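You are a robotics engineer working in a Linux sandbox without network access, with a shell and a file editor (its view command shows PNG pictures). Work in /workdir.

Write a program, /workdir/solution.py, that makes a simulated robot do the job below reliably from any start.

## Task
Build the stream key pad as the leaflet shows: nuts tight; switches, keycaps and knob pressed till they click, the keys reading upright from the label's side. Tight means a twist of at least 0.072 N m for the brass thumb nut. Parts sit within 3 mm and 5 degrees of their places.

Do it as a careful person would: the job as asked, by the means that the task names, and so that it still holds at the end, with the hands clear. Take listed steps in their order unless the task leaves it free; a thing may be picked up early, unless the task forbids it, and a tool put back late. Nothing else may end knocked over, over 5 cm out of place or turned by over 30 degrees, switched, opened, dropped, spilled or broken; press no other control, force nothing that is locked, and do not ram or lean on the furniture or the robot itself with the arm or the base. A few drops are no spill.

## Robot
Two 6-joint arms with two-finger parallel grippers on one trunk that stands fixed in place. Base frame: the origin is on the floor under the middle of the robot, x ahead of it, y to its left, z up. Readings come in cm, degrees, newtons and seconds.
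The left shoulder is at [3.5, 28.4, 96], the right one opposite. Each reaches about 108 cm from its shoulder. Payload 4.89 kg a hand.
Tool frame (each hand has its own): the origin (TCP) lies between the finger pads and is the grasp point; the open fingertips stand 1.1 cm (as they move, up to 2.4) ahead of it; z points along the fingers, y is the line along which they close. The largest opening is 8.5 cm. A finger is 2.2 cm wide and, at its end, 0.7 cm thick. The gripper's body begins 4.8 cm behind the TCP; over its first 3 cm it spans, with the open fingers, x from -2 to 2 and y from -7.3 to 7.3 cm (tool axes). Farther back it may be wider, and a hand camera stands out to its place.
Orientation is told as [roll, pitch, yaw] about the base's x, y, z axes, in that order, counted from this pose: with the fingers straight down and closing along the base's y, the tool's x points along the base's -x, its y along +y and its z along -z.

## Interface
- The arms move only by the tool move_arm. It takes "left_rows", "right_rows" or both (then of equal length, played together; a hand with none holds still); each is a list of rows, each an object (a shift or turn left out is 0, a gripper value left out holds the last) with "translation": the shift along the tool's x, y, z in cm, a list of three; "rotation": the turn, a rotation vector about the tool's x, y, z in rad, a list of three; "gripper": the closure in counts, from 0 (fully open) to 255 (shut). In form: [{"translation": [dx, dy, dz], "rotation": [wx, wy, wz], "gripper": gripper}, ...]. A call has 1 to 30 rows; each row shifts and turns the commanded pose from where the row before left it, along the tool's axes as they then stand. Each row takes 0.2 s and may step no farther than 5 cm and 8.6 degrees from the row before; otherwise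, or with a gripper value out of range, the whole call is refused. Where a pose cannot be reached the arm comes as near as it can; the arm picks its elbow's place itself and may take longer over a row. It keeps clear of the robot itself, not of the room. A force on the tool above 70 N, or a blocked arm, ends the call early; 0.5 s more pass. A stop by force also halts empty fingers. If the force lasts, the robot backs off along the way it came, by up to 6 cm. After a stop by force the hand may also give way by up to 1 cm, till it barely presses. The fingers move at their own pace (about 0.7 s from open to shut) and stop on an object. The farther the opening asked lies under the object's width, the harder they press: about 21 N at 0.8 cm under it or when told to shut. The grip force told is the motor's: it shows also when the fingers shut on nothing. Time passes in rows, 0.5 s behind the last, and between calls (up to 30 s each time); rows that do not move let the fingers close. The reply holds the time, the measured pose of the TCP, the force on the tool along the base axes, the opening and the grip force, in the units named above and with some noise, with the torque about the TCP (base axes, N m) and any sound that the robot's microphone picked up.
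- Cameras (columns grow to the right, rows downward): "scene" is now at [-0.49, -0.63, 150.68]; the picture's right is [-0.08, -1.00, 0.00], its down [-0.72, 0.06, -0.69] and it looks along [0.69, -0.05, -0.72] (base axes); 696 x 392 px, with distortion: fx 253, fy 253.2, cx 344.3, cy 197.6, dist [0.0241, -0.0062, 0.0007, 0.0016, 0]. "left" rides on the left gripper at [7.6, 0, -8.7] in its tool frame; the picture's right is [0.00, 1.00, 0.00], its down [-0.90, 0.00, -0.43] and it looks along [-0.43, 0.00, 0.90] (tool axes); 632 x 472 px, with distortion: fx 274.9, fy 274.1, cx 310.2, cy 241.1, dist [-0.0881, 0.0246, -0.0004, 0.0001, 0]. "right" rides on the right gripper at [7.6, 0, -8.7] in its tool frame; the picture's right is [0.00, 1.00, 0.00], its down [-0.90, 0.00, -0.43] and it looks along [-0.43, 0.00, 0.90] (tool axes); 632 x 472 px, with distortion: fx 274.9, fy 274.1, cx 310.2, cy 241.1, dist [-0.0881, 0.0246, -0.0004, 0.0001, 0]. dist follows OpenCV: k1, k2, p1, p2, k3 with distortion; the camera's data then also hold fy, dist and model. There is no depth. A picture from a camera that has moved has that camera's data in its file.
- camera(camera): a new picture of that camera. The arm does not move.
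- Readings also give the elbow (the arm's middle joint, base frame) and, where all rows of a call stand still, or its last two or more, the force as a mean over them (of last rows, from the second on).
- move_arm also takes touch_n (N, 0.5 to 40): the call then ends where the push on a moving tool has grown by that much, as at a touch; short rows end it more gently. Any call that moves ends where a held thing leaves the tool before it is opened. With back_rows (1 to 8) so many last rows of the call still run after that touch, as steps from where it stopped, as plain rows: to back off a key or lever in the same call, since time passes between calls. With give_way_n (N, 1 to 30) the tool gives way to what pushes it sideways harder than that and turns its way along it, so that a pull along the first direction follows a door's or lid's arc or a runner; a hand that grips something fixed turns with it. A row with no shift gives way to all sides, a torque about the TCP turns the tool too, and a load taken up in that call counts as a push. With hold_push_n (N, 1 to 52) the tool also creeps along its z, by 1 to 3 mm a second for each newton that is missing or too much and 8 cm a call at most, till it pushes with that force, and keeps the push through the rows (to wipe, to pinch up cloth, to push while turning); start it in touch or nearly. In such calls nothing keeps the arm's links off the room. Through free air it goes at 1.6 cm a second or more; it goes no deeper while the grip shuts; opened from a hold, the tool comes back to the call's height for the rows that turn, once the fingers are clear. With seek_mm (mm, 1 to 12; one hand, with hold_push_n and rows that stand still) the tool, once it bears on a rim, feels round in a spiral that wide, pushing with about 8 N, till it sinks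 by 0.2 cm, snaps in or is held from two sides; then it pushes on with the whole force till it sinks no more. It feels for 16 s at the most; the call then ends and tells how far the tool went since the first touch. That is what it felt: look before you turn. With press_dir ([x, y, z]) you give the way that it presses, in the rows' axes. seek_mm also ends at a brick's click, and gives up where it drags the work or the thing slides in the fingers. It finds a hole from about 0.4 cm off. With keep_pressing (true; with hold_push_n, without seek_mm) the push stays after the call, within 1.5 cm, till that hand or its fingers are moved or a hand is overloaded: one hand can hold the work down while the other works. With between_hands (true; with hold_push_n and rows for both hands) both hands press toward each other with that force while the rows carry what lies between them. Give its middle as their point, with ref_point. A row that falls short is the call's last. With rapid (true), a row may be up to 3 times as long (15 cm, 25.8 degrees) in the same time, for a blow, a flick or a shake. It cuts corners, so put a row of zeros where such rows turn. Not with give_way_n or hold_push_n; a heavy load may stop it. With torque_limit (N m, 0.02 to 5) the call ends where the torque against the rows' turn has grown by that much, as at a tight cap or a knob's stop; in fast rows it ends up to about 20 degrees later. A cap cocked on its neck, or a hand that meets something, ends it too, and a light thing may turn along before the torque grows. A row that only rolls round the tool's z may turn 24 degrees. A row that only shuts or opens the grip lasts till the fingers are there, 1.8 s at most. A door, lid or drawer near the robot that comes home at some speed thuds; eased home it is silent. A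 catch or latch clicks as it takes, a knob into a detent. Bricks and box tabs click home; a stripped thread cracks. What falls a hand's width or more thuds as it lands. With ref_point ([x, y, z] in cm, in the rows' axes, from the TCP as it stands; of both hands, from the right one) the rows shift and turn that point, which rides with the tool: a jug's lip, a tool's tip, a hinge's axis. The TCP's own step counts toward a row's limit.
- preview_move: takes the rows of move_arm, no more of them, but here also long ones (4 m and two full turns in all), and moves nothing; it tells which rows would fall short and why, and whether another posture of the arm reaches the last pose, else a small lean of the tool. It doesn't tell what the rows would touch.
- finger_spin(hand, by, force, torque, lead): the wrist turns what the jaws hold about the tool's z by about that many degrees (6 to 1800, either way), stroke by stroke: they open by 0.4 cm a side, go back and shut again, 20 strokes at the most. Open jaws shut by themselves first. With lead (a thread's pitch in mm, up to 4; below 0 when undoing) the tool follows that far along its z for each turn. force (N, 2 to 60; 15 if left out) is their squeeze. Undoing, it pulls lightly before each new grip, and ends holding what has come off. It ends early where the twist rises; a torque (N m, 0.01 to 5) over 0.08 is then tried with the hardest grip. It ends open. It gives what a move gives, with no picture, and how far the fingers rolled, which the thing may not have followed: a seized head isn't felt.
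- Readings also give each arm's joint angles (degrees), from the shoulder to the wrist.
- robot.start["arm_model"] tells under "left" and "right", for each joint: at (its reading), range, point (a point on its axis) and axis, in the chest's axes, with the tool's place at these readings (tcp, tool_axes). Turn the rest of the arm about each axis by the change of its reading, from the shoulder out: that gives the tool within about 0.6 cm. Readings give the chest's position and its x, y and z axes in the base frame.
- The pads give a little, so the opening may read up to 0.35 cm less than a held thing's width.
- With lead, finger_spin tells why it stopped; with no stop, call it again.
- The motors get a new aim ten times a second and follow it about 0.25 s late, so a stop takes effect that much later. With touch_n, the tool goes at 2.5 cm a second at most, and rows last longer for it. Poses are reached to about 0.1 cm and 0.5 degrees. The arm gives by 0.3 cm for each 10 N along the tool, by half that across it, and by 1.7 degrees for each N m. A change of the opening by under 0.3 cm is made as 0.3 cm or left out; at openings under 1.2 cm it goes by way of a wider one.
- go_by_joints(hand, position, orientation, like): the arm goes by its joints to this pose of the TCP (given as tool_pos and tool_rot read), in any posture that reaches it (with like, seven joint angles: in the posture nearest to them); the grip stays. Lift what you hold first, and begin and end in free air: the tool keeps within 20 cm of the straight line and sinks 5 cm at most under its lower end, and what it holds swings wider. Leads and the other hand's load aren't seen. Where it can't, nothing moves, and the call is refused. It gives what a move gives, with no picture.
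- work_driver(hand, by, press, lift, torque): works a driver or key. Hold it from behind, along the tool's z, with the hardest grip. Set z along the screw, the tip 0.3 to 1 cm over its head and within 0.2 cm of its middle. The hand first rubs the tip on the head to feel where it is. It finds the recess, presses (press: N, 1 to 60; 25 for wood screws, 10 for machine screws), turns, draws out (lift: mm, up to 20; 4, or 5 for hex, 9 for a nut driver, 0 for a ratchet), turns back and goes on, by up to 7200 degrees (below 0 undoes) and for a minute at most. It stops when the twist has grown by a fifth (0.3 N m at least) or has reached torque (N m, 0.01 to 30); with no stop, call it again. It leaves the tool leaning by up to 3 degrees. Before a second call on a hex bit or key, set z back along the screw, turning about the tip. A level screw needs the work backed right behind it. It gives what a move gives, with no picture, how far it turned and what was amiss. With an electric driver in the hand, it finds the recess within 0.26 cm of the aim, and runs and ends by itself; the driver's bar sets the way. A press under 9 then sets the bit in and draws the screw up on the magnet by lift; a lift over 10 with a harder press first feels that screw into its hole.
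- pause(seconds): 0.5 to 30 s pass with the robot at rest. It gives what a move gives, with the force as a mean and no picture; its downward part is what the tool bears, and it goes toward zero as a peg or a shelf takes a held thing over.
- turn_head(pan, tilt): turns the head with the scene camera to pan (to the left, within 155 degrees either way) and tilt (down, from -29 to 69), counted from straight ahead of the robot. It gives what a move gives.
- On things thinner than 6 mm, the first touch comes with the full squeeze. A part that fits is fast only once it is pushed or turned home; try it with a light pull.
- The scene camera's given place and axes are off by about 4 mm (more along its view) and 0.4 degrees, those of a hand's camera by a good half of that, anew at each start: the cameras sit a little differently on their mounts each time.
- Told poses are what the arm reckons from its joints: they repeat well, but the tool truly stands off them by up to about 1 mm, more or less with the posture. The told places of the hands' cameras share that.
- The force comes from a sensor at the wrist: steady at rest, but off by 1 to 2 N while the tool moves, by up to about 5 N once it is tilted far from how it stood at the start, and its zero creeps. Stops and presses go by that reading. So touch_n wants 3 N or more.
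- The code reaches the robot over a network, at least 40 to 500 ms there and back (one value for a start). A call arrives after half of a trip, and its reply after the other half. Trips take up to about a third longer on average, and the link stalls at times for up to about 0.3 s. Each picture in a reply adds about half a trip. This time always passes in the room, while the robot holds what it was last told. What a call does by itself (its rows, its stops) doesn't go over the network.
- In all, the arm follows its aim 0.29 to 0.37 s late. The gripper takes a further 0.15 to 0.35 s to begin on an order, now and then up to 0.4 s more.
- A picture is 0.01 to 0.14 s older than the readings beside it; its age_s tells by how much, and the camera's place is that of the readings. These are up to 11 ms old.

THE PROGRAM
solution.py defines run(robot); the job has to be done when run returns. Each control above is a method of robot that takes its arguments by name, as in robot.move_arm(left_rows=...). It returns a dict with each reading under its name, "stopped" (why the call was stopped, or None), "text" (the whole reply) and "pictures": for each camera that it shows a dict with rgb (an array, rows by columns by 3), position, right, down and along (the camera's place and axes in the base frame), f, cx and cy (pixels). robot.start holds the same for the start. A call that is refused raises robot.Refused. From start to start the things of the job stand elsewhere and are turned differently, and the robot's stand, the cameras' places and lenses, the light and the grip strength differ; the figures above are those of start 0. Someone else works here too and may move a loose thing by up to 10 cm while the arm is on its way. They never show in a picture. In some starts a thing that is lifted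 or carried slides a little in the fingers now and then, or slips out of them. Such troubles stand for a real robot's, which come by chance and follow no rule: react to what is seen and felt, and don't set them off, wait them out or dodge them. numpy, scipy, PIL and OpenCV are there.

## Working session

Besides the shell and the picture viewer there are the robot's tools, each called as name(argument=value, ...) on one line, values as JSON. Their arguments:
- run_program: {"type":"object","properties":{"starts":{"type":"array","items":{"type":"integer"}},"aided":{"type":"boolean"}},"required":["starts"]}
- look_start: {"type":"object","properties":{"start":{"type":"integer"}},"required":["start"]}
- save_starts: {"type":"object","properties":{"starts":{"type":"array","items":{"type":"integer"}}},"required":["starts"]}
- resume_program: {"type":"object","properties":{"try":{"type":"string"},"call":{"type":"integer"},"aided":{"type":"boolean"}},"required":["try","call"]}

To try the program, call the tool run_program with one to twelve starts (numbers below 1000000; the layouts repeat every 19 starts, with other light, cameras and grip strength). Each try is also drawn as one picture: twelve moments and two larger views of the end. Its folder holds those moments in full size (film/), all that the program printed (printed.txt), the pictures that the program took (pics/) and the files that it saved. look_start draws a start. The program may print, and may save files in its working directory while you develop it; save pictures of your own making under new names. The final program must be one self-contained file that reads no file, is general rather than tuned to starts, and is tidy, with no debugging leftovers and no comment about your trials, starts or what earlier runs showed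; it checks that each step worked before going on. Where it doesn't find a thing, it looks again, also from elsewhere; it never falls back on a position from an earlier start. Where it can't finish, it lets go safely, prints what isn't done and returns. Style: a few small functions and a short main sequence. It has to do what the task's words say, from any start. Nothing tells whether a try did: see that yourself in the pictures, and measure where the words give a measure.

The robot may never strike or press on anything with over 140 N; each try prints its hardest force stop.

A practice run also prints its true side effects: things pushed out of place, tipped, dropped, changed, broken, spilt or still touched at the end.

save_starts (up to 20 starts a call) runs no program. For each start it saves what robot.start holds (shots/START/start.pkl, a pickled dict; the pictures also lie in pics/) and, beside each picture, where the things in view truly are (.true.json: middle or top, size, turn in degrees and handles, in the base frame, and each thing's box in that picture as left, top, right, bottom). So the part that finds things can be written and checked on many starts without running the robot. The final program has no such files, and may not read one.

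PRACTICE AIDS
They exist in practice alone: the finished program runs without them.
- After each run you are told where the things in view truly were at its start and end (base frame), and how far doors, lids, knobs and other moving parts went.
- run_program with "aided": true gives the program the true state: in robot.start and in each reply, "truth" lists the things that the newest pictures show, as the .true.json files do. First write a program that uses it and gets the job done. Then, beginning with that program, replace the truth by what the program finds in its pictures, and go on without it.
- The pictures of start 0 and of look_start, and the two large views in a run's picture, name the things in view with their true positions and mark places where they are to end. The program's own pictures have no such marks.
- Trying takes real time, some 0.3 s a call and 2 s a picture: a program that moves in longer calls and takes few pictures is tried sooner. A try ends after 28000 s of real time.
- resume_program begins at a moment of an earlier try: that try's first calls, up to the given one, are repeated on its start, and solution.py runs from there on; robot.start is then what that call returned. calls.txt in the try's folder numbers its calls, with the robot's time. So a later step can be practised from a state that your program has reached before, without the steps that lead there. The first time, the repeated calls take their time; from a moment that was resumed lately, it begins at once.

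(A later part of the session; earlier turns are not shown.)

run_program(starts=[107,96,98,102,103,106,108,109,110,111,112,113], aided=true)

```text
start 107: the program ran to its end; ended at 720 s after 364 calls; force stops 0; side effects: none; picture: runs/020_start107/film.png
truly, at the start (base frame, cm): stream pad base middle [79.7, -5.6, 74.2], turned 71.0 degrees; pink foam sheet middle [88.4, 13.6, 73.7], turned -88.0 degrees; green circuit board middle [80.5, 13.3, 74.4], turned -88.0 degrees; silver switch plate middle [72.5, 13.0, 73.7], turned -88.0 degrees; brass thumb nut middle [100.2, -5.3, 72.6], turned 106.0 degrees; red pad switch middle [72.0, -18.7, 73.5], turned -23.0 degrees; red pad keycap middle [69.6, -13.2, 73.2], turned -73.0 degrees; blue pad switch middle [68.2, -24.4, 73.5], turned -78.0 degrees; blue pad keycap middle [69.0, -1.1, 73.2], turned 139.0 degrees; yellow pad switch middle [69.1, -34.4, 73.5], turned -106.0 degrees; yellow pad keycap middle [63.7, -6.4, 72.8], turned 164.0 degrees; black volume knob middle [95.3, -23.9, 73.5], turned -178.0 degrees
truly, at the end (base frame, cm): stream pad base middle [79.7, -5.6, 74.2], turned 71.0 degrees; pink foam sheet middle [79.7, -5.7, 74.3], turned -109.0 degrees; green circuit board middle [79.6, -5.7, 75.4], turned 71.0 degrees; silver switch plate middle [79.7, -5.6, 74.9], turned 71.0 degrees; brass thumb nut middle [100.2, -5.3, 72.6], turned 106.0 degrees; brass thumb nut middle [92.7, -12.2, 73.3], turned -53.0 degrees; red pad switch middle [72.0, -18.7, 73.5], turned -23.0 degrees; red pad keycap middle [69.6, -13.2, 73.2], turned -73.0 degrees; blue pad switch middle [68.2, -24.4, 73.5], turned -78.0 degrees; blue pad keycap middle [69.0, -1.1, 73.2],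 turned 139.0 degrees; yellow pad keycap middle [63.7, -6.4, 72.8], turned 165.0 degrees; black volume knob middle [95.3, -23.9, 73.5], turned -178.0 degrees
practice drop of the foam
practice drop of the circuit board
practice drop of the plate
the plate has slipped out of the fingers
done

start 96: the program ran to its end; ended at 510 s after 300 calls; force stops 0; side effects: none; picture: runs/020_start96/film.png
truly, at the start (base frame, cm): stream pad base middle [75.4, 6.9, 74.2], turned -3.0 degrees; pink foam sheet middle [89.5, 24.5, 73.7], turned -90.0 degrees; green circuit board middle [81.5, 24.5, 74.4], turned -90.0 degrees; silver switch plate middle [73.5, 24.5, 73.7], turned -90.0 degrees; brass thumb nut middle [103.8, -24.0, 72.6], turned 23.0 degrees; brass thumb nut middle [90.7, -24.1, 73.3], turned -134.0 degrees; red pad switch middle [79.1, -25.7, 73.5], turned 101.0 degrees; red pad keycap middle [74.0, -14.0, 73.2], turned 130.0 degrees; blue pad switch middle [66.3, -23.1, 73.5], turned -12.0 degrees; blue pad keycap middle [67.2, -0.4, 73.2], turned -88.0 degrees; yellow pad switch middle [67.6, -12.7, 73.5], turned 165.0 degrees; yellow pad keycap middle [65.9, 13.6, 73.2], turned -150.0 degrees; black volume knob middle [99.2, -2.8, 72.8], turned -168.0 degrees; key pad kit board middle [80.0, 4.0, 72.7], turned -90.0 degrees; orange t-shirt middle [100.8, 51.8, 74.8], its own corners (two of the hem, then the upper outer ends) [[89.8, 56.5, 72.2], [101.2, 46.1, 72.1], [99.1, 48.0, 73.7], [97.0, 59.9, 72.1]], the middle of its top edge [107.6, 49.6, 72.6], 21% lying open
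truly, at the end (base frame, cm): stream pad base middle [75.6, 7.2, 74.2], turned -31.0 degrees; pink foam sheet middle [75.6, 7.2, 74.3], turned -30.0 degrees; green circuit board middle [75.7, 7.2, 75.4], turned -30.0 degrees; silver switch plate middle [75.7, 7.2, 74.9], turned -30.0 degrees; brass thumb nut middle [103.8, -24.0, 72.6], turned 23.0 degrees; brass thumb nut middle [90.7, -24.1, 73.3], turned -134.0 degrees; red pad switch middle [79.1, -25.7, 73.5], turned 101.0 degrees; red pad keycap middle [74.0, -14.0, 73.2], turned 130.0 degrees; blue pad switch middle [66.3, -23.1, 73.5], turned -12.0 degrees; blue pad keycap middle [67.2, -0.4, 73.2], turned -88.0 degrees; yellow pad switch middle [67.6, -12.7, 73.5], turned 165.0 degrees; yellow pad keycap middle [65.9, 13.6, 73.2], turned -150.0 degrees; black volume knob middle [99.2, -2.8, 72.8], turned -168.0 degrees
practice drop of the foam
practice drop of the circuit board
practice drop of the plate
done

start 98: the program ran to its end; ended at 1326 s after 710 calls; force stops 0; side effects: none; picture: runs/020_start98/film.png
truly, at the start (base frame, cm): stream pad base middle [81.7, -10.1, 74.2], turned 178.0 degrees; pink foam sheet middle [89.5, 14.5, 73.7], turned -90.0 degrees; green circuit board middle [81.5, 14.5, 74.4], turned -90.0 degrees; silver switch plate middle [73.5, 14.5, 73.7], turned -90.0 degrees; brass thumb nut middle [96.3, -36.0, 72.6], turned 162.0 degrees; brass thumb nut middle [102.1, -6.1, 72.6], turned 87.0 degrees; red pad switch middle [79.3, -17.0, 73.5], turned 146.0 degrees; red pad keycap middle [78.2, -28.2, 73.2], turned 100.0 degrees; blue pad switch middle [75.7, -37.5, 72.8], turned 128.0 degrees; blue pad keycap middle [66.6, 7.0,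 73.2], turned 40.0 degrees; yellow pad switch middle [68.9, -4.8, 73.5], turned -49.0 degrees; yellow pad keycap middle [73.8, -30.4, 73.2], turned 111.0 degrees; black volume knob middle [86.5, -31.1, 73.5], turned -109.0 degrees; orange t-shirt middle [100.8, 41.8, 74.8], its own corners (two of the hem, then the upper outer ends) [[89.7, 46.5, 72.2], [101.2, 36.1, 72.1], [99.1, 38.0, 73.7], [97.0, 49.9, 72.1]], the middle of its top edge [107.6, 39.6, 72.6], 21% lying open; key pad kit board middle [80.0, -6.0, 72.7], turned -90.0 degrees
truly, at the end (base frame, cm): stream pad base middle [75.7, -6.0, 74.2], turned -121.0 degrees; pink foam sheet middle [75.8, -6.0, 74.3], turned 58.0 degrees; green circuit board middle [75.8, -6.0, 75.4], turned -122.0 degrees; silver switch plate middle [75.8, -6.1, 74.9], turned -121.0 degrees; brass thumb nut middle [102.1, -6.1, 72.6], turned 87.0 degrees; red pad switch middle [79.3, -17.0, 73.5], turned 146.0 degrees; red pad keycap middle [78.2, -28.2, 73.2], turned 100.0 degrees; blue pad switch middle [75.7, -37.5, 72.8], turned 128.0 degrees; blue pad keycap middle [66.6, 7.0, 73.2], turned 40.0 degrees; yellow pad switch middle [68.7, -4.7, 73.5], turned -49.0 degrees; yellow pad keycap middle [73.8, -30.4, 73.2], turned 111.0 degrees; black volume knob middle [86.5, -31.1, 73.5], turned -109.0 degrees
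the foam has slipped out of the fingers
something is in the way of the foam
the fingers missed the foam
practice drop of the circuit board
practice drop of the plate
the plate is not where it was seen
the plate is not where it was seen
the plate cannot be taken the right way
the plate has slipped out of the fingers
done

start 102: the program ran to its end; ended at 529 s after 346 calls; force stops 0; side effects: none; picture: runs/020_start102/film.png
truly, at the start (base frame, cm): stream pad base middle [84.2, 6.4, 74.1], turned 19.0 degrees; pink foam sheet middle [84.5, 29.5, 73.7], turned -90.0 degrees; green circuit board middle [76.5, 29.5, 74.4], turned -90.0 degrees; silver switch plate middle [68.5, 29.5, 73.7], turned -90.0 degrees; brass thumb nut middle [92.8, 19.6, 72.6], turned 166.0 degrees; brass thumb nut middle [89.0, -9.0, 73.3], turned -56.0 degrees; red pad switch middle [75.1, -20.8, 73.5], turned -17.0 degrees; red pad keycap middle [66.9, -15.9, 73.2], turned -84.0 degrees; blue pad switch middle [63.4, 1.7, 73.5], turned 149.0 degrees; blue pad keycap middle [62.9, 20.5, 73.2], turned -2.0 degrees; yellow pad switch middle [67.4, 11.3, 73.5], turned 77.0 degrees; yellow pad keycap middle [60.4, 10.7, 73.2], turned -118.0 degrees; black volume knob middle [96.2, -18.0, 72.8], turned 139.0 degrees; key pad kit board middle [75.0, 9.0, 72.7], turned -90.0 degrees; folded purple t-shirt middle [97.0, -38.2, 75.1], turned -89.0 degrees; folded purple t-shirt middle [96.4, -37.6, 73.0], turned -91.0 degrees
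truly, at the end (base frame, cm): stream pad base middle [72.0, -3.0, 74.2], turned 15.0 degrees; pink foam sheet middle [72.0, -3.1, 74.3], turned -165.0 degrees; green circuit board middle [72.0, -3.0, 75.4], turned 15.0 degrees; silver switch plate middle [72.1, -3.0, 74.9], turned 15.0 degrees; brass thumb nut middle [92.8, 19.6, 72.6], turned 166.0 degrees; red pad switch middle [75.1, -20.8, 73.5], turned -17.0 degrees; red pad keycap middle [66.9, -15.9, 73.2], turned -84.0 degrees; blue pad switch middle [62.8, 4.0, 73.5], turned 153.0 degrees; yellow pad switch middle [67.4, 11.3, 73.5], turned 77.0 degrees
practice drop of the foam
practice drop of the circuit board
the plate has slipped out of the fingers
done

start 103: the program ran to its end; ended at 483 s after 320 calls; force stops 0; side effects: none; picture: runs/020_start103/film.png
truly, at the start (base frame, cm): stream pad base middle [72.4, 7.6, 74.2], turned -155.0 degrees; pink foam sheet middle [86.2, 23.4, 73.7], turned -91.0 degrees; green circuit board middle [78.2, 23.5, 74.4], turned -91.0 degrees; silver switch plate middle [70.2, 23.6, 73.7], turned -91.0 degrees; brass thumb nut middle [81.9, -23.5, 73.3], turned -178.0 degrees; brass thumb nut middle [86.3, -12.2, 73.3], turned 116.0 degrees; red pad switch middle [72.9, -17.3, 73.5], turned 112.0 degrees; red pad keycap middle [78.8, -11.6, 73.2], turned 57.0 degrees; blue pad switch middle [68.7, -31.2, 72.8], turned 65.0 degrees; blue pad keycap middle [76.7, -27.5, 72.9], turned 88.0 degrees; yellow pad switch middle [61.7, -7.2, 73.5], turned 59.0 degrees; yellow pad keycap middle [66.9, -7.1, 73.2], turned 141.0 degrees; black volume knob middle [91.0, -19.0, 73.5], turned 158.0 degrees; folded purple t-shirt middle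 [97.0, -48.2, 75.1], turned -89.0 degrees; folded purple t-shirt middle [96.4, -47.6, 73.0], turned -91.0 degrees; key pad kit board middle [76.4, 3.0, 72.7], turned -91.0 degrees
truly, at the end (base frame, cm): stream pad base middle [72.4, 7.6, 74.2], turned -155.0 degrees; pink foam sheet middle [72.4, 7.7, 74.3], turned 25.0 degrees; green circuit board middle [72.4, 7.7, 75.4], turned -155.0 degrees; silver switch plate middle [72.4, 7.7, 74.9], turned -155.0 degrees; brass thumb nut middle [81.9, -23.5, 73.3], turned -178.0 degrees; red pad keycap middle [78.8, -11.6, 73.2], turned 57.0 degrees; blue pad switch middle [68.7, -31.2, 72.8], turned 65.0 degrees; blue pad keycap middle [76.7, -27.5, 72.9], turned 89.0 degrees; yellow pad switch middle [61.7, -7.2, 73.5], turned 59.0 degrees; yellow pad keycap middle [66.9, -7.1, 73.2], turned 141.0 degrees; black volume knob middle [91.0, -19.0, 73.5], turned 158.0 degrees
practice drop of the foam
practice drop of the circuit board
practice drop of the plate
done

start 106: the program ran to its end; ended at 1349 s after 814 calls; force stops 0; side effects: none; picture: runs/020_start106/film.png
truly, at the start (base frame, cm): stream pad base middle [88.2, -14.1, 74.2], turned 136.0 degrees; pink foam sheet middle [93.3, 10.9, 73.7], turned -91.0 degrees; green circuit board middle [87.5, 9.8, 74.4], turned 94.0 degrees; silver switch plate middle [77.3, 11.2, 73.7], turned -91.0 degrees; brass thumb nut middle [101.4, -9.7, 72.6], turned -112.0 degrees; brass thumb nut middle [94.0, -25.6, 73.3], turned 92.0 degrees; red pad switch middle [83.2, -40.8, 72.7], turned 85.0 degrees; red pad keycap middle [86.2, -27.9, 73.2], turned 16.0 degrees; blue pad switch middle [76.6, -23.8, 73.5], turned -10.0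 degrees; blue pad keycap middle [74.1, -32.8, 73.2], turned 22.0 degrees; yellow pad switch middle [82.0, -27.1, 73.5], turned -19.0 degrees; yellow pad keycap middle [82.4, -31.0, 73.2], turned 19.0 degrees; black volume knob middle [95.6, -33.8, 73.5], turned -54.0 degrees
truly, at the end (base frame, cm): stream pad base middle [79.1, -9.4, 74.2], turned -120.0 degrees; pink foam sheet middle [79.1, -9.4, 74.3], turned 60.0 degrees; green circuit board middle [79.1, -9.3, 75.4], turned -120.0 degrees; silver switch plate middle [79.1, -9.3, 74.9], turned -120.0 degrees; brass thumb nut middle [101.4, -9.7, 72.6], turned -112.0 degrees; brass thumb nut middle [94.0, -25.6, 73.3], turned 92.0 degrees; red pad switch middle [83.2, -40.8, 72.7], turned 85.0 degrees; red pad keycap middle [86.2, -27.9, 73.2], turned 16.0 degrees; blue pad switch middle [76.6, -23.8, 73.5], turned -10.0 degrees; blue pad keycap middle [74.1, -32.8, 73.2], turned 22.0 degrees; yellow pad switch middle [82.0, -27.1, 73.5], turned -19.0 degrees; yellow pad keycap middle [82.4, -31.0, 73.2], turned 19.0 degrees; black volume knob middle [95.6, -33.8, 73.5], turned -54.0 degrees
practice drop of the foam
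something is in the way of the foam
something is in the way of the foam
something is in the way of the foam
something is in the way of the foam
the base has slipped out of the fingers
something is in the way of the foam
practice drop of the circuit board
practice drop of the plate
done

start 108: the program ran to its end; ended at 662 s after 375 calls; force stops 0; side effects: none; picture: runs/020_start108/film.png
truly, at the start (base frame, cm): stream pad base middle [85.4, -7.5, 74.2], turned 43.0 degrees; pink foam sheet middle [84.1, 15.4, 73.7], turned -88.0 degrees; green circuit board middle [76.1, 15.1, 74.4], turned -88.0 degrees; silver switch plate middle [68.1, 14.9, 73.7], turned -88.0 degrees; brass thumb nut middle [81.9, -37.2, 72.6], turned 171.0 degrees; brass thumb nut middle [91.7, -32.9, 72.9], turned 33.0 degrees; red pad switch middle [69.2, -35.4, 73.5], turned 125.0 degrees; red pad keycap middle [69.1, -7.4, 73.2], turned -165.0 degrees; blue pad switch middle [74.8, -29.4, 73.5], turned -78.0 degrees; blue pad keycap middle [65.6, -10.9, 73.2], turned -23.0 degrees; yellow pad switch middle [66.5, -18.7, 73.5], turned -130.0 degrees; yellow pad keycap middle [69.1, -23.2, 73.2], turned -106.0 degrees; black volume knob middle [82.0, -23.4, 73.5], turned 59.0 degrees; key pad kit board middle [75.2, -5.4, 72.7], turned -88.0 degrees
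truly, at the end (base frame, cm): stream pad base middle [76.8, -5.6, 74.2], turned 60.0 degrees; pink foam sheet middle [76.9, -5.5, 74.3], turned -120.0 degrees; green circuit board middle [76.8, -5.7, 75.4], turned 60.0 degrees; silver switch plate middle [76.9, -5.6, 74.9], turned 60.0 degrees; brass thumb nut middle [81.9, -37.2, 72.6], turned 171.0 degrees; red pad switch middle [69.2, -35.4, 73.5], turned 125.0 degrees; red pad keycap middle [69.1, -7.4, 73.2], turned -165.0 degrees; blue pad switch middle [74.8, -29.4, 73.5], turned -78.0 degrees; blue pad keycap middle [65.6, -10.9, 73.2], turned -23.0 degrees; yellow pad switch middle [66.5, -18.7, 73.5], turned -130.0 degrees; yellow pad keycap middle [69.1, -23.2, 73.2], turned -106.0 degrees; black volume knob middle [82.1, -23.4, 73.5], turned 59.0 degrees
practice drop of the foam
practice drop of the circuit board
practice drop of the plate
the plate does not go over the studs
done

start 109: the program ran to its end; ended at 673 s after 390 calls; force stops 0; side effects: none; picture: runs/020_start109/film.png
truly, at the start (base frame, cm): stream pad base middle [71.4, 9.5, 74.2], turned 26.0 degrees; pink foam sheet middle [84.5, 29.5, 73.7], turned -90.0 degrees; green circuit board middle [76.5, 29.5, 74.4], turned -90.0 degrees; silver switch plate middle [68.5, 29.5, 73.7], turned -90.0 degrees; brass thumb nut middle [81.2, -22.5, 72.6], turned -51.0 degrees; brass thumb nut middle [97.5, 0.9, 72.6], turned -16.0 degrees; red pad switch middle [70.7, -16.6, 73.5], turned 50.0 degrees; red pad keycap middle [69.1, -3.4, 73.2], turned -156.0 degrees; blue pad switch middle [69.1, -12.6, 73.5], turned -140.0 degrees; blue pad keycap middle [80.0, -2.2, 73.2], turned -40.0 degrees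; yellow pad switch middle [75.9, -19.0, 73.5], turned 130.0 degrees; yellow pad keycap middle [69.7, -8.4, 73.2], turned -113.0 degrees; black volume knob middle [94.7, -5.6, 72.8], turned -96.0 degrees; key pad kit board middle [75.0, 9.0, 72.7], turned -90.0 degrees; orange t-shirt middle [95.8, 56.8, 74.8], its own corners (two of the hem, then the upper outer ends) [[84.8, 61.5, 72.2], [96.2, 51.1, 72.1], [94.1, 53.0, 73.7], [92.0, 64.9, 72.1]], the middle of its top edge [102.6, 54.6, 72.6], 21% lying open
truly, at the end (base frame, cm): stream pad base middle [72.0, 9.0, 74.2], turned -45.0 degrees; pink foam sheet middle [72.0, 8.9, 74.3], turned 135.0 degrees; green circuit board middle [71.9, 8.9, 75.4], turned -45.0 degrees; silver switch plate middle [72.0, 8.9, 74.9], turned -45.0 degrees; brass thumb nut middle [81.2, -22.5, 72.6], turned -51.0 degrees; brass thumb nut middle [97.5, 0.9, 72.6], turned -16.0 degrees; red pad switch middle [70.7, -16.6, 73.5], turned 50.0 degrees; red pad keycap middle [69.1, -3.4, 73.2], turned -156.0 degrees; blue pad switch middle [69.1, -12.6, 73.5], turned -140.0 degrees; blue pad keycap middle [80.0, -2.2, 73.2], turned -40.0 degrees; yellow pad switch middle [75.9, -19.0, 73.5], turned 130.0 degrees; yellow pad keycap middle [69.7, -8.4, 73.2], turned -113.0 degrees; black volume knob middle [94.7, -5.6, 72.8], turned -96.0 degrees
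practice drop of the foam
practice drop of the circuit board
practice drop of the plate
done

start 110: the program ran to its end; ended at 807 s after 473 calls; force stops 0; side effects: none; picture: runs/020_start110/film.png
truly, at the start (base frame, cm): stream pad base middle [78.1, 5.6, 74.2], turned 157.0 degrees; pink foam sheet middle [85.0, 24.2, 73.7], turned -91.0 degrees; green circuit board middle [77.0, 24.3, 74.4], turned -91.0 degrees; silver switch plate middle [69.0, 24.4, 73.7], turned -91.0 degrees; brass thumb nut middle [84.6, -20.0, 73.3], turned -70.0 degrees; brass thumb nut middle [89.4, -17.7, 73.3], turned 7.0 degrees; red pad switch middle [57.5, -18.2, 72.7], turned -98.0 degrees; red pad keycap middle [61.3, -13.5, 73.2], turned 123.0 degrees; blue pad switch middle [65.5, -8.2, 73.5], turned 1.0 degrees; blue pad keycap middle [76.2, -26.1, 73.2], turned 5.0 degrees; yellow pad switch middle [67.9, -25.8, 73.5], turned 173.0 degrees; yellow pad keycap middle [60.4, -6.4, 73.2], turned -34.0 degrees; black volume knob middle [89.7, -13.0, 73.5], turned 120.0 degrees; key pad kit board middle [75.2, 3.8, 72.7], turned -91.0 degrees; folded purple t-shirt middle [97.0, -43.2, 75.1], turned -89.0 degrees
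truly, at the end (base frame, cm): stream pad base middle [73.6, 4.2, 74.2], turned 154.0 degrees; pink foam sheet middle [73.6, 4.3, 74.3], turned -26.0 degrees; green circuit board middle [73.5, 4.1, 75.4], turned 154.0 degrees; silver switch plate middle [73.5, 4.1, 74.9], turned 154.0 degrees; red pad switch middle [57.5, -18.2, 72.7], turned -98.0 degrees; red pad keycap middle [61.3, -13.5, 73.2], turned 123.0 degrees; blue pad switch middle [65.5, -8.2, 73.5], turned 1.0 degrees; blue pad keycap middle [76.2, -26.1, 73.2], turned 5.0 degrees; yellow pad keycap middle [60.4, -6.4, 73.2], turned -34.0 degrees; black volume knob middle [89.7, -13.0, 73.5], turned 120.0 degrees
practice drop of the foam
practice drop of the circuit board
the circuit board does not sit right
practice drop of the plate
done

start 111: the program ran to its end; ended at 1054 s after 707 calls; force stops 0; side effects: kp foam is still touched; kp pcb is still touched; picture: runs/020_start111/film.png
truly, at the start (base frame, cm): stream pad base middle [77.1, 0.3, 74.2], turned 118.0 degrees; pink foam sheet middle [89.5, 19.5, 73.7], turned -90.0 degrees; green circuit board middle [83.3, 20.5, 74.4], turned 93.0 degrees; silver switch plate middle [73.5, 19.5, 73.7], turned -90.0 degrees; brass thumb nut middle [92.5, -23.4, 73.3], turned -153.0 degrees; brass thumb nut middle [93.4, -7.7, 73.3], turned -126.0 degrees; red pad switch middle [67.3, -6.4, 73.5], turned 14.0 degrees; red pad keycap middle [84.7, -21.3, 73.2], turned 178.0 degrees; blue pad switch middle [69.9, -32.4, 72.8], turned -102.0 degrees; blue pad keycap middle [65.6, -13.1, 73.2], turned -90.0 degrees; yellow pad switch middle [65.2, -23.6, 73.5], turned 170.0 degrees; yellow pad keycap middle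 [69.7, -23.4, 73.2], turned -77.0 degrees; black volume knob middle [93.0, -12.1, 73.5], turned 42.0 degrees
truly, at the end (base frame, cm): stream pad base middle [77.1, 0.3, 74.2], turned 118.0 degrees; pink foam sheet middle [51.0, 42.2, 94.7], turned 0.0 degrees; green circuit board middle [51.0, 42.2, 95.8], turned 0.0 degrees; silver switch plate middle [70.4, 10.2, 73.4], turned -157.0 degrees; brass thumb nut middle [92.5, -23.4, 73.3], turned -153.0 degrees; brass thumb nut middle [93.4, -7.7, 73.3], turned -126.0 degrees; red pad switch middle [67.3, -6.4, 73.5], turned 14.0 degrees; red pad keycap middle [84.7, -21.3, 73.2], turned 178.0 degrees; blue pad switch middle [69.9, -32.4, 72.8], turned -102.0 degrees; blue pad keycap middle [65.6, -13.1, 73.2], turned -90.0 degrees; yellow pad switch middle [65.2, -23.6, 73.5], turned 170.0 degrees; yellow pad keycap middle [69.7, -23.4, 73.2], turned -77.0 degrees; black volume knob middle [93.0, -12.1, 73.5], turned 42.0 degrees
practice drop of the foam
practice drop of the circuit board
practice drop of the plate
the pad has moved
the fingers missed the base
the fingers missed the base
the fingers missed the base
the fingers missed the base
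the fingers missed the base
the fingers missed the base
the fingers missed the base
the fingers missed the base
the fingers missed the base
the fingers missed the base
not done giving up on the plate

start 112: the program ran to its end; ended at 704 s after 402 calls; force stops 0; side effects: none; picture: runs/020_start112/film.png
truly, at the start (base frame, cm): stream pad base middle [86.0, 9.4, 74.2], turned 96.0 degrees; pink foam sheet middle [89.2, 28.0, 73.7], turned -90.0 degrees; green circuit board middle [81.2, 28.0, 74.4], turned -90.0 degrees; silver switch plate middle [73.2, 28.0, 73.7], turned -90.0 degrees; brass thumb nut middle [96.3, 12.3, 72.6], turned -74.0 degrees; brass thumb nut middle [94.8, -23.3, 72.8], turned -108.0 degrees; red pad switch middle [66.5, -12.3, 73.5], turned 96.0 degrees; red pad keycap middle [84.4, -16.3, 73.2], turned 101.0 degrees; blue pad switch middle [78.5, -9.1, 73.5], turned 97.0 degrees; blue pad keycap middle [72.6, -2.0, 73.2], turned -52.0 degrees; yellow pad switch middle [69.9, -20.3, 73.5], turned -111.0 degrees; yellow pad keycap middle [72.4, 7.2, 73.2], turned 7.0 degrees; black volume knob middle [97.9, -10.0, 72.8], turned 164.0 degrees; key pad kit board middle [79.8, 7.5, 72.7], turned -90.0 degrees
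truly, at the end (base frame, cm): stream pad base middle [78.4, 7.7, 74.2], turned 120.0 degrees; pink foam sheet middle [78.4, 7.6, 74.3], turned -59.0 degrees; green circuit board middle [78.4, 7.6, 75.4], turned 120.0 degrees; silver switch plate middle [78.4, 7.6, 74.9], turned 121.0 degrees; brass thumb nut middle [96.3, 12.3, 72.6], turned -74.0 degrees; brass thumb nut middle [94.8, -23.3, 72.8], turned -108.0 degrees; red pad switch middle [66.5, -12.3, 73.5], turned 96.0 degrees; red pad keycap middle [84.4, -16.3, 73.2], turned 101.0 degrees; blue pad switch middle [78.5, -9.1, 73.5], turned 97.0 degrees; blue pad keycap middle [72.6, -2.0, 73.2], turned -52.0 degrees; yellow pad switch middle [69.9, -20.3, 73.5], turned -111.0 degrees; yellow pad keycap middle [72.5, 7.3, 73.2], turned 8.0 degrees; black volume knob middle [97.9, -10.0, 72.8], turned 164.0 degrees
practice drop of the foam
the foam has slipped out of the fingers
the fingers missed the foam
practice drop of the circuit board
practice drop of the plate
done

start 113: the program ran to its end; ended at 924 s after 457 calls; force stops 0; side effects: none; picture: runs/020_start113/film.png
truly, at the start (base frame, cm): stream pad base middle [87.4, -0.5, 74.1], turned 141.0 degrees; pink foam sheet middle [85.0, 20.7, 73.7], turned -90.0 degrees; green circuit board middle [77.0, 20.8, 74.4], turned -90.0 degrees; silver switch plate middle [69.0, 20.8, 73.7], turned -90.0 degrees; brass thumb nut middle [91.5, 22.0, 72.6], turned 30.0 degrees; brass thumb nut middle [93.4, -11.5, 72.6], turned -132.0 degrees; red pad switch middle [70.2, -19.9, 73.5], turned -96.0 degrees; red pad keycap middle [61.1, -25.2, 73.2], turned -50.0 degrees; blue pad switch middle [76.6, -22.1, 73.5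], turned -118.0 degrees; blue pad keycap middle [60.7, 10.1, 73.2], turned 77.0 degrees; yellow pad switch middle [71.6, -29.1, 73.5], turned 3.0 degrees; yellow pad keycap middle [67.8, 7.0, 73.2], turned 179.0 degrees; black volume knob middle [84.8, -32.5, 72.8], turned 124.0 degrees; key pad kit board middle [75.3, 0.3, 72.7], turned -90.0 degrees
truly, at the end (base frame, cm): stream pad base middle [76.8, -2.6, 74.2], turned -105.0 degrees; pink foam sheet middle [76.8, -2.6, 74.3], turned -105.0 degrees; green circuit board middle [76.9, -2.7, 75.4], turned -105.0 degrees; silver switch plate middle [76.8, -2.7, 74.9], turned -105.0 degrees; brass thumb nut middle [91.5, 22.0, 72.6], turned 30.0 degrees; brass thumb nut middle [93.4, -11.5, 72.6], turned -132.0 degrees; red pad switch middle [70.2, -19.9, 73.5], turned -96.0 degrees; red pad keycap middle [61.1, -25.2, 73.2], turned -50.0 degrees; blue pad keycap middle [60.7, 10.1, 73.2], turned 77.0 degrees; yellow pad switch middle [71.6, -29.1, 73.5], turned 3.0 degrees; yellow pad keycap middle [66.5, 7.0, 73.2], turned -180.0 degrees; black volume knob middle [84.8, -32.5, 72.8], turned 124.0 degrees
practice drop of the foam
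the fingers missed the foam
practice drop of the circuit board
practice drop of the plate
done
```

```bash
cd /workdir && wc -l src/*.py && cat src/a_head.py src/b_models.py
```

```text
   83 src/a_head.py
  118 src/b_models.py
  215 src/c_vision.py
  262 src/d_find.py
  126 src/e_hand.py
   48 src/f_look.py
  124 src/g_bench.py
  212 src/h_plan.py
  400 src/i_job.py
 1588 total
"""Builds the stream key pad: base, foam, circuit board, plate, nuts, switches, keycaps, knob.

Lengths are in cm and angles in degrees. A pose is a 4 x 4 matrix; a part's origin is the middle of its
underside, with x to the right and y to the back as one sees the finished pad from the label's side.
"""
from collections import namedtuple
from copy import copy
from functools import cache
from itertools import product

import cv2
import numpy as np
from scipy.optimize import least_squares
from scipy.spatial.distance import cdist
from scipy.spatial.transform import Rotation


class Failed(Exception):
    """A step did not work."""


# ---------------------------------------------------------------- geometry

def pose(at=(0, 0, 0), yaw=0.0, pitch=0.0, roll=0.0):
    T = np.eye(4)
    T[:3, :3] = Rotation.from_euler('xyz', [roll, pitch, yaw], degrees=True).as_matrix()
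    T[:3, 3] = at
    return T


def twist(d):
    """The pose that shifts by d[:3] and turns by the rotation vector d[3:] (rad)."""
    T = pose(d[:3])
    T[:3, :3] = Rotation.from_rotvec(d[3:6]).as_matrix()
    return T


def untwist(T):
    return np.r_[T[:3, 3], Rotation.from_matrix(T[:3, :3]).as_rotvec()]


def apply(T, points):
    return np.asarray(points, float) @ T[:3, :3].T + T[:3, 3]


def wrap(angle, period=360):
    return (angle + period / 2) % period - period / 2


def yaw_of(T):
    return np.degrees(np.arctan2(T[1, 0], T[0, 0]))


def tilt_of(T):
    return np.degrees(np.arccos(np.clip(T[2, 2], -1, 1)))


def raised(T, height):
    return pose((0, 0, height)) @ T


def rectangle(length, width, z, x=0.0):
    return np.array([[x + a * length / 2, b * width / 2, z] for a, b in ((1, 1), (-1, 1), (-1, -1), (1, -1))])


def circle(diameter, z, x=0.0):
    a = np.linspace(0, 2 * np.pi, 24, endpoint=False)
    return np.c_[x + diameter / 2 * np.cos(a), diameter / 2 * np.sin(a), np.full(24, z)]


def block(length, width, z0, z1, x=0.0):
    return np.r_[rectangle(length, width, z0, x), rectangle(length, width, z1, x)]


def drum(diameter, z0, z1, x=0.0):
    return np.r_[circle(diameter, z0, x), circle(diameter, z1, x)]


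def taper(*levels):
    return np.concatenate([rectangle(width, width, z) for width, z in levels])


inv, norm = np.linalg.inv, np.linalg.norm


# ---------------------------------------------------------------- the kit and the hand

TABLE, BOARD, HOVER = 72.0, 72.7, 80.3  # heights of the table, the kit board and a hand that carries something
STUDS, KEYS, SHAFT = (-7.4, 7.4), {'red': -4.6, 'blue': -2.1, 'yellow': 0.4}, 4.1
BASE_TOP, PLATE_TOP, STUD_TOP = 1.4, 2.45, 3.0

Shape = namedtuple('Shape', 'solids rims', defaults=[()])  # convex solids, and loops drawn on top faces
Part = namedtuple('Part', 'kind colour seat')  # the seat is its place on the finished pad


def stud_holes(diameter, z):
    return [circle(diameter, z, x) for x in STUDS]


SHAPES = {
    'kit board': Shape([block(60, 30, -0.7, 0)]),
    'rails': Shape([block(0.8, 22, 0, 0.8, x) + (0, 1.5, 0) for x in (-16, -25)]),
    'base': Shape([np.r_[block(17.17, 5.27, 0.4, 1.26), block(16.89, 5.55, 0.4, 1.26), block(16.89, 5.27, 0.26, BASE_TOP)]]
                  + [drum(0.45, BASE_TOP, STUD_TOP, x) for x in STUDS]),
    'foam': Shape([block(16.76, 4.76, 0, 0.4)], stud_holes(0.6, 0.4)),
    'circuit board': Shape([block(16.76, 4.76, 0, 0.16), block(1.15, 1.15, 0.16, 0.8, SHAFT), drum(0.6, 0.8, 1.8, SHAFT)],
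                           stud_holes(0.63, 0.16)),
    'plate': Shape([block(16.8, 4.8, 0, 0.5)], stud_holes(0.59, 0.5) + [circle(1.8, 0.5, SHAFT), rectangle(16.8, 4.8, 0.5)]
                   + [rectangle(1.41, 1.41, 0.5, x) for x in KEYS.values()]),
    'nut': Shape([np.r_[drum(1.85, 0.47, 1.18), drum(1.69, 0.41, 1.27)], drum(1.25, 0, 0.41)], [circle(0.52, 1.27)]),
    'switch': Shape([taper((1.36, 0.56), (1.48, 0.7), (1.48, 0.95), (1.22, 1.18)), taper((0.34, 1.18), (0.34, 1.53)),
                     taper((1.56, 0.5), (1.56, 0.56)), taper((1.13, 0), (1.34, 0.13), (1.34, 0.5))]),
    'keycap': Shape([taper((1.73, 0), (1.57, 0.87), (1.44, 0.95))]),
    'knob': Shape([np.r_[drum(2.14, 0, 1.52), circle(2.02, 1.66)]], [circle(1.82, 1.66)]),
}
SYMMETRY = {'base': 180, 'foam': 180, 'circuit board': 360, 'plate': 360, 'nut': 0, 'switch': 90, 'keycap': 360, 'knob': 0}

# width between the fingers, height of the grip's middle, how far the fingertips go past it, how far the part gives
Grip = namedtuple('Grip', 'width middle depth give', defaults=[0])
GRIPS = {'base': Grip(5.55, 0.9, 0.4), 'foam': Grip(4.76, 0.2, 0.2, 0.7), 'circuit board': Grip(4.76, 0.08, 0.33),
         'plate': Grip(4.8, 0.25, 0.25), 'nut': Grip(1.85, 0.85, 0.6), 'switch': Grip(1.5, 0.8, 0.15),
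         'keycap': Grip(1.72, 0.45, 0.3), 'knob': Grip(2.14, 0.8, 0.5), 'encoder': Grip(1.15, 0.55, 0.2)}

BASE = Part('base', 'dark', (0, 0, 0))
LAYERS = [Part('foam', 'pink', (0, 0, BASE_TOP)), Part('circuit board', 'green', (0, 0, 1.77)), Part('plate', 'grey', (0, 0, 1.95))]
NUTS = [Part('nut', 'brass', (x, 0, PLATE_TOP)) for x in STUDS]
SWITCHES = [Part('switch', colour, (x, 0, 1.96)) for colour, x in KEYS.items()]
KEYCAPS = [Part('keycap', colour, (x, 0, 3.12)) for colour, x in KEYS.items()]
KNOB = Part('knob', 'dark', (SHAFT, 0, 2.85))

LEGENDS = {  # the pen strokes of LIVE, CLIP and MUTE, as x, y, x, y, ... in tenths of a millimetre
    'red': [(-57, 16, -57, -15, -36, -15), (-26, 17, -26, -17), (-12, 17, 3, -16, 18, 17),
            (55, 15, 32, 15, 32, -15, 55, -15), (32, 0, 52, 0)],
    'blue': [(-33, 9, -45, 16, -57, 9, -57, -9, -45, -16, -33, -9), (-20, 17, -20, -15, 0, -15), (10, 17, 10, -17),
             (26, -17, 26, 15, 46, 15, 52, 6, 46, -2, 26, -2)],
    'yellow': [(-58, -13, -58, 13, -46, -12, -34, 13, -34, -13), (-21, 13, -21, -8, -11, -13, -1, -8, -1, 13),
               (7, 12, 28, 12), (17, 12, 17, -13), (56, 12, 37, 12, 37, -12, 56, -12), (37, 0, 54, 0)],
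}

DOWN = pose(pitch=180)
MOUNT = np.array([[0, -0.9028, -0.4301, 7.562], [1, 0, 0, 0], [0, -0.4301, 0.9028, -8.717], [0, 0, 0, 1]])
FINGER = np.array([(-1.07, 4.25, -2.43), (-1.07, 4.25, 1.07), (0.88, 4.25, 1.07), (0.88, 5.08, 1.07), (0.88, 5.08, -2.43),
                   (0.88, 4.55, -2.43), (0.88, 4.55, 1.07), (0.88, 4.55, -2.43)])  # an open finger's edges, in the tool frame


def corners(kind):
    return np.concatenate(SHAPES[kind].solids)


def title(part):
    return f'{part.colour} {part.kind}' if part.colour in KEYS else part.kind


def is_long(part):
    return np.ptp(corners(part.kind)[:, 0]) > 10


def top_of(parts):
    return [part for part in [BASE] + parts if is_long(part)][-1]


def thickness(part):
    return SHAPES[part.kind].solids[0][:, 2].max()


def stack(parts):
    """The shape of the base with some parts on it, without the edges that are easily taken for one another."""
    top = top_of(parts)
    if top == BASE:
        return SHAPES['base']
    height = top.seat[2] + thickness(top)
    solids = [rectangle(16.8, 4.8, height)] + [drum(0.45, height, STUD_TOP, x) for x in STUDS]
    solids += [] if top.kind == 'plate' else SHAPES['base'].solids[:1]
    solids += [piece + part.seat for part in parts[parts.index(top):] for piece in SHAPES[part.kind].solids[part == top:3]]
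    rims = [rim + part.seat for part in parts[parts.index(top):] for rim in SHAPES[part.kind].rims if np.ptp(rim[:, 0]) < 10]
    return Shape(solids, rims)


def fingertip(opening):
    """How far the fingertips stand ahead of the TCP."""
    return np.sqrt(5.715 ** 2 - (opening / 2 - 0.55) ** 2) - 3.305


def hand_solids(opening):
    """Pads, links and body of a gripper, in its tool frame."""
    y, z = opening / 2, fingertip(opening)
    pad = [(1.1, y, z), (1.1, y + 0.75, z), (1.1, y, z - 3.8), (1.1, y + 1.35, z - 0.7), (1.1, y + 1.4, z - 3.8)]
    link = [(1.95, y + 0.2, z - 4.3), (1.95, y + 0.9, z - 3.5), (1.4, y + 3.1, z - 4.5), (1.4, y + 3.6, z - 5.5),
            (1.95, 0.5, -8.0), (1.0, 5.0 + y / 2, -7.5)]
    solids = [np.array([(a * px, side * py, pz) for px, py, pz in part for a in (1, -1)])
              for part in (pad, link) for side in (1, -1)]
    return solids + [np.r_[block(4.0, 4.0, -8.0, -5.2), block(6.5, 7.5, -8.0, -7.0)]]


@cache
def hand_points(opening):
    """Points all over a gripper and its camera, in the tool frame."""
    solids = hand_solids(opening) + [block(5, 6, -12, -7, MOUNT[0, 3])]
    solids += [pad[:4] - (0, 0, back) for pad in solids[:2] for back in (0.2, 0.4, 0.6, 0.8, 1.2)]
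    return np.concatenate([s[i] + part * (s[j] - s[i]) for s in solids for i, j in [np.triu_indices(len(s), 1)]
                           for part in np.linspace(0, 1, 5)])
```

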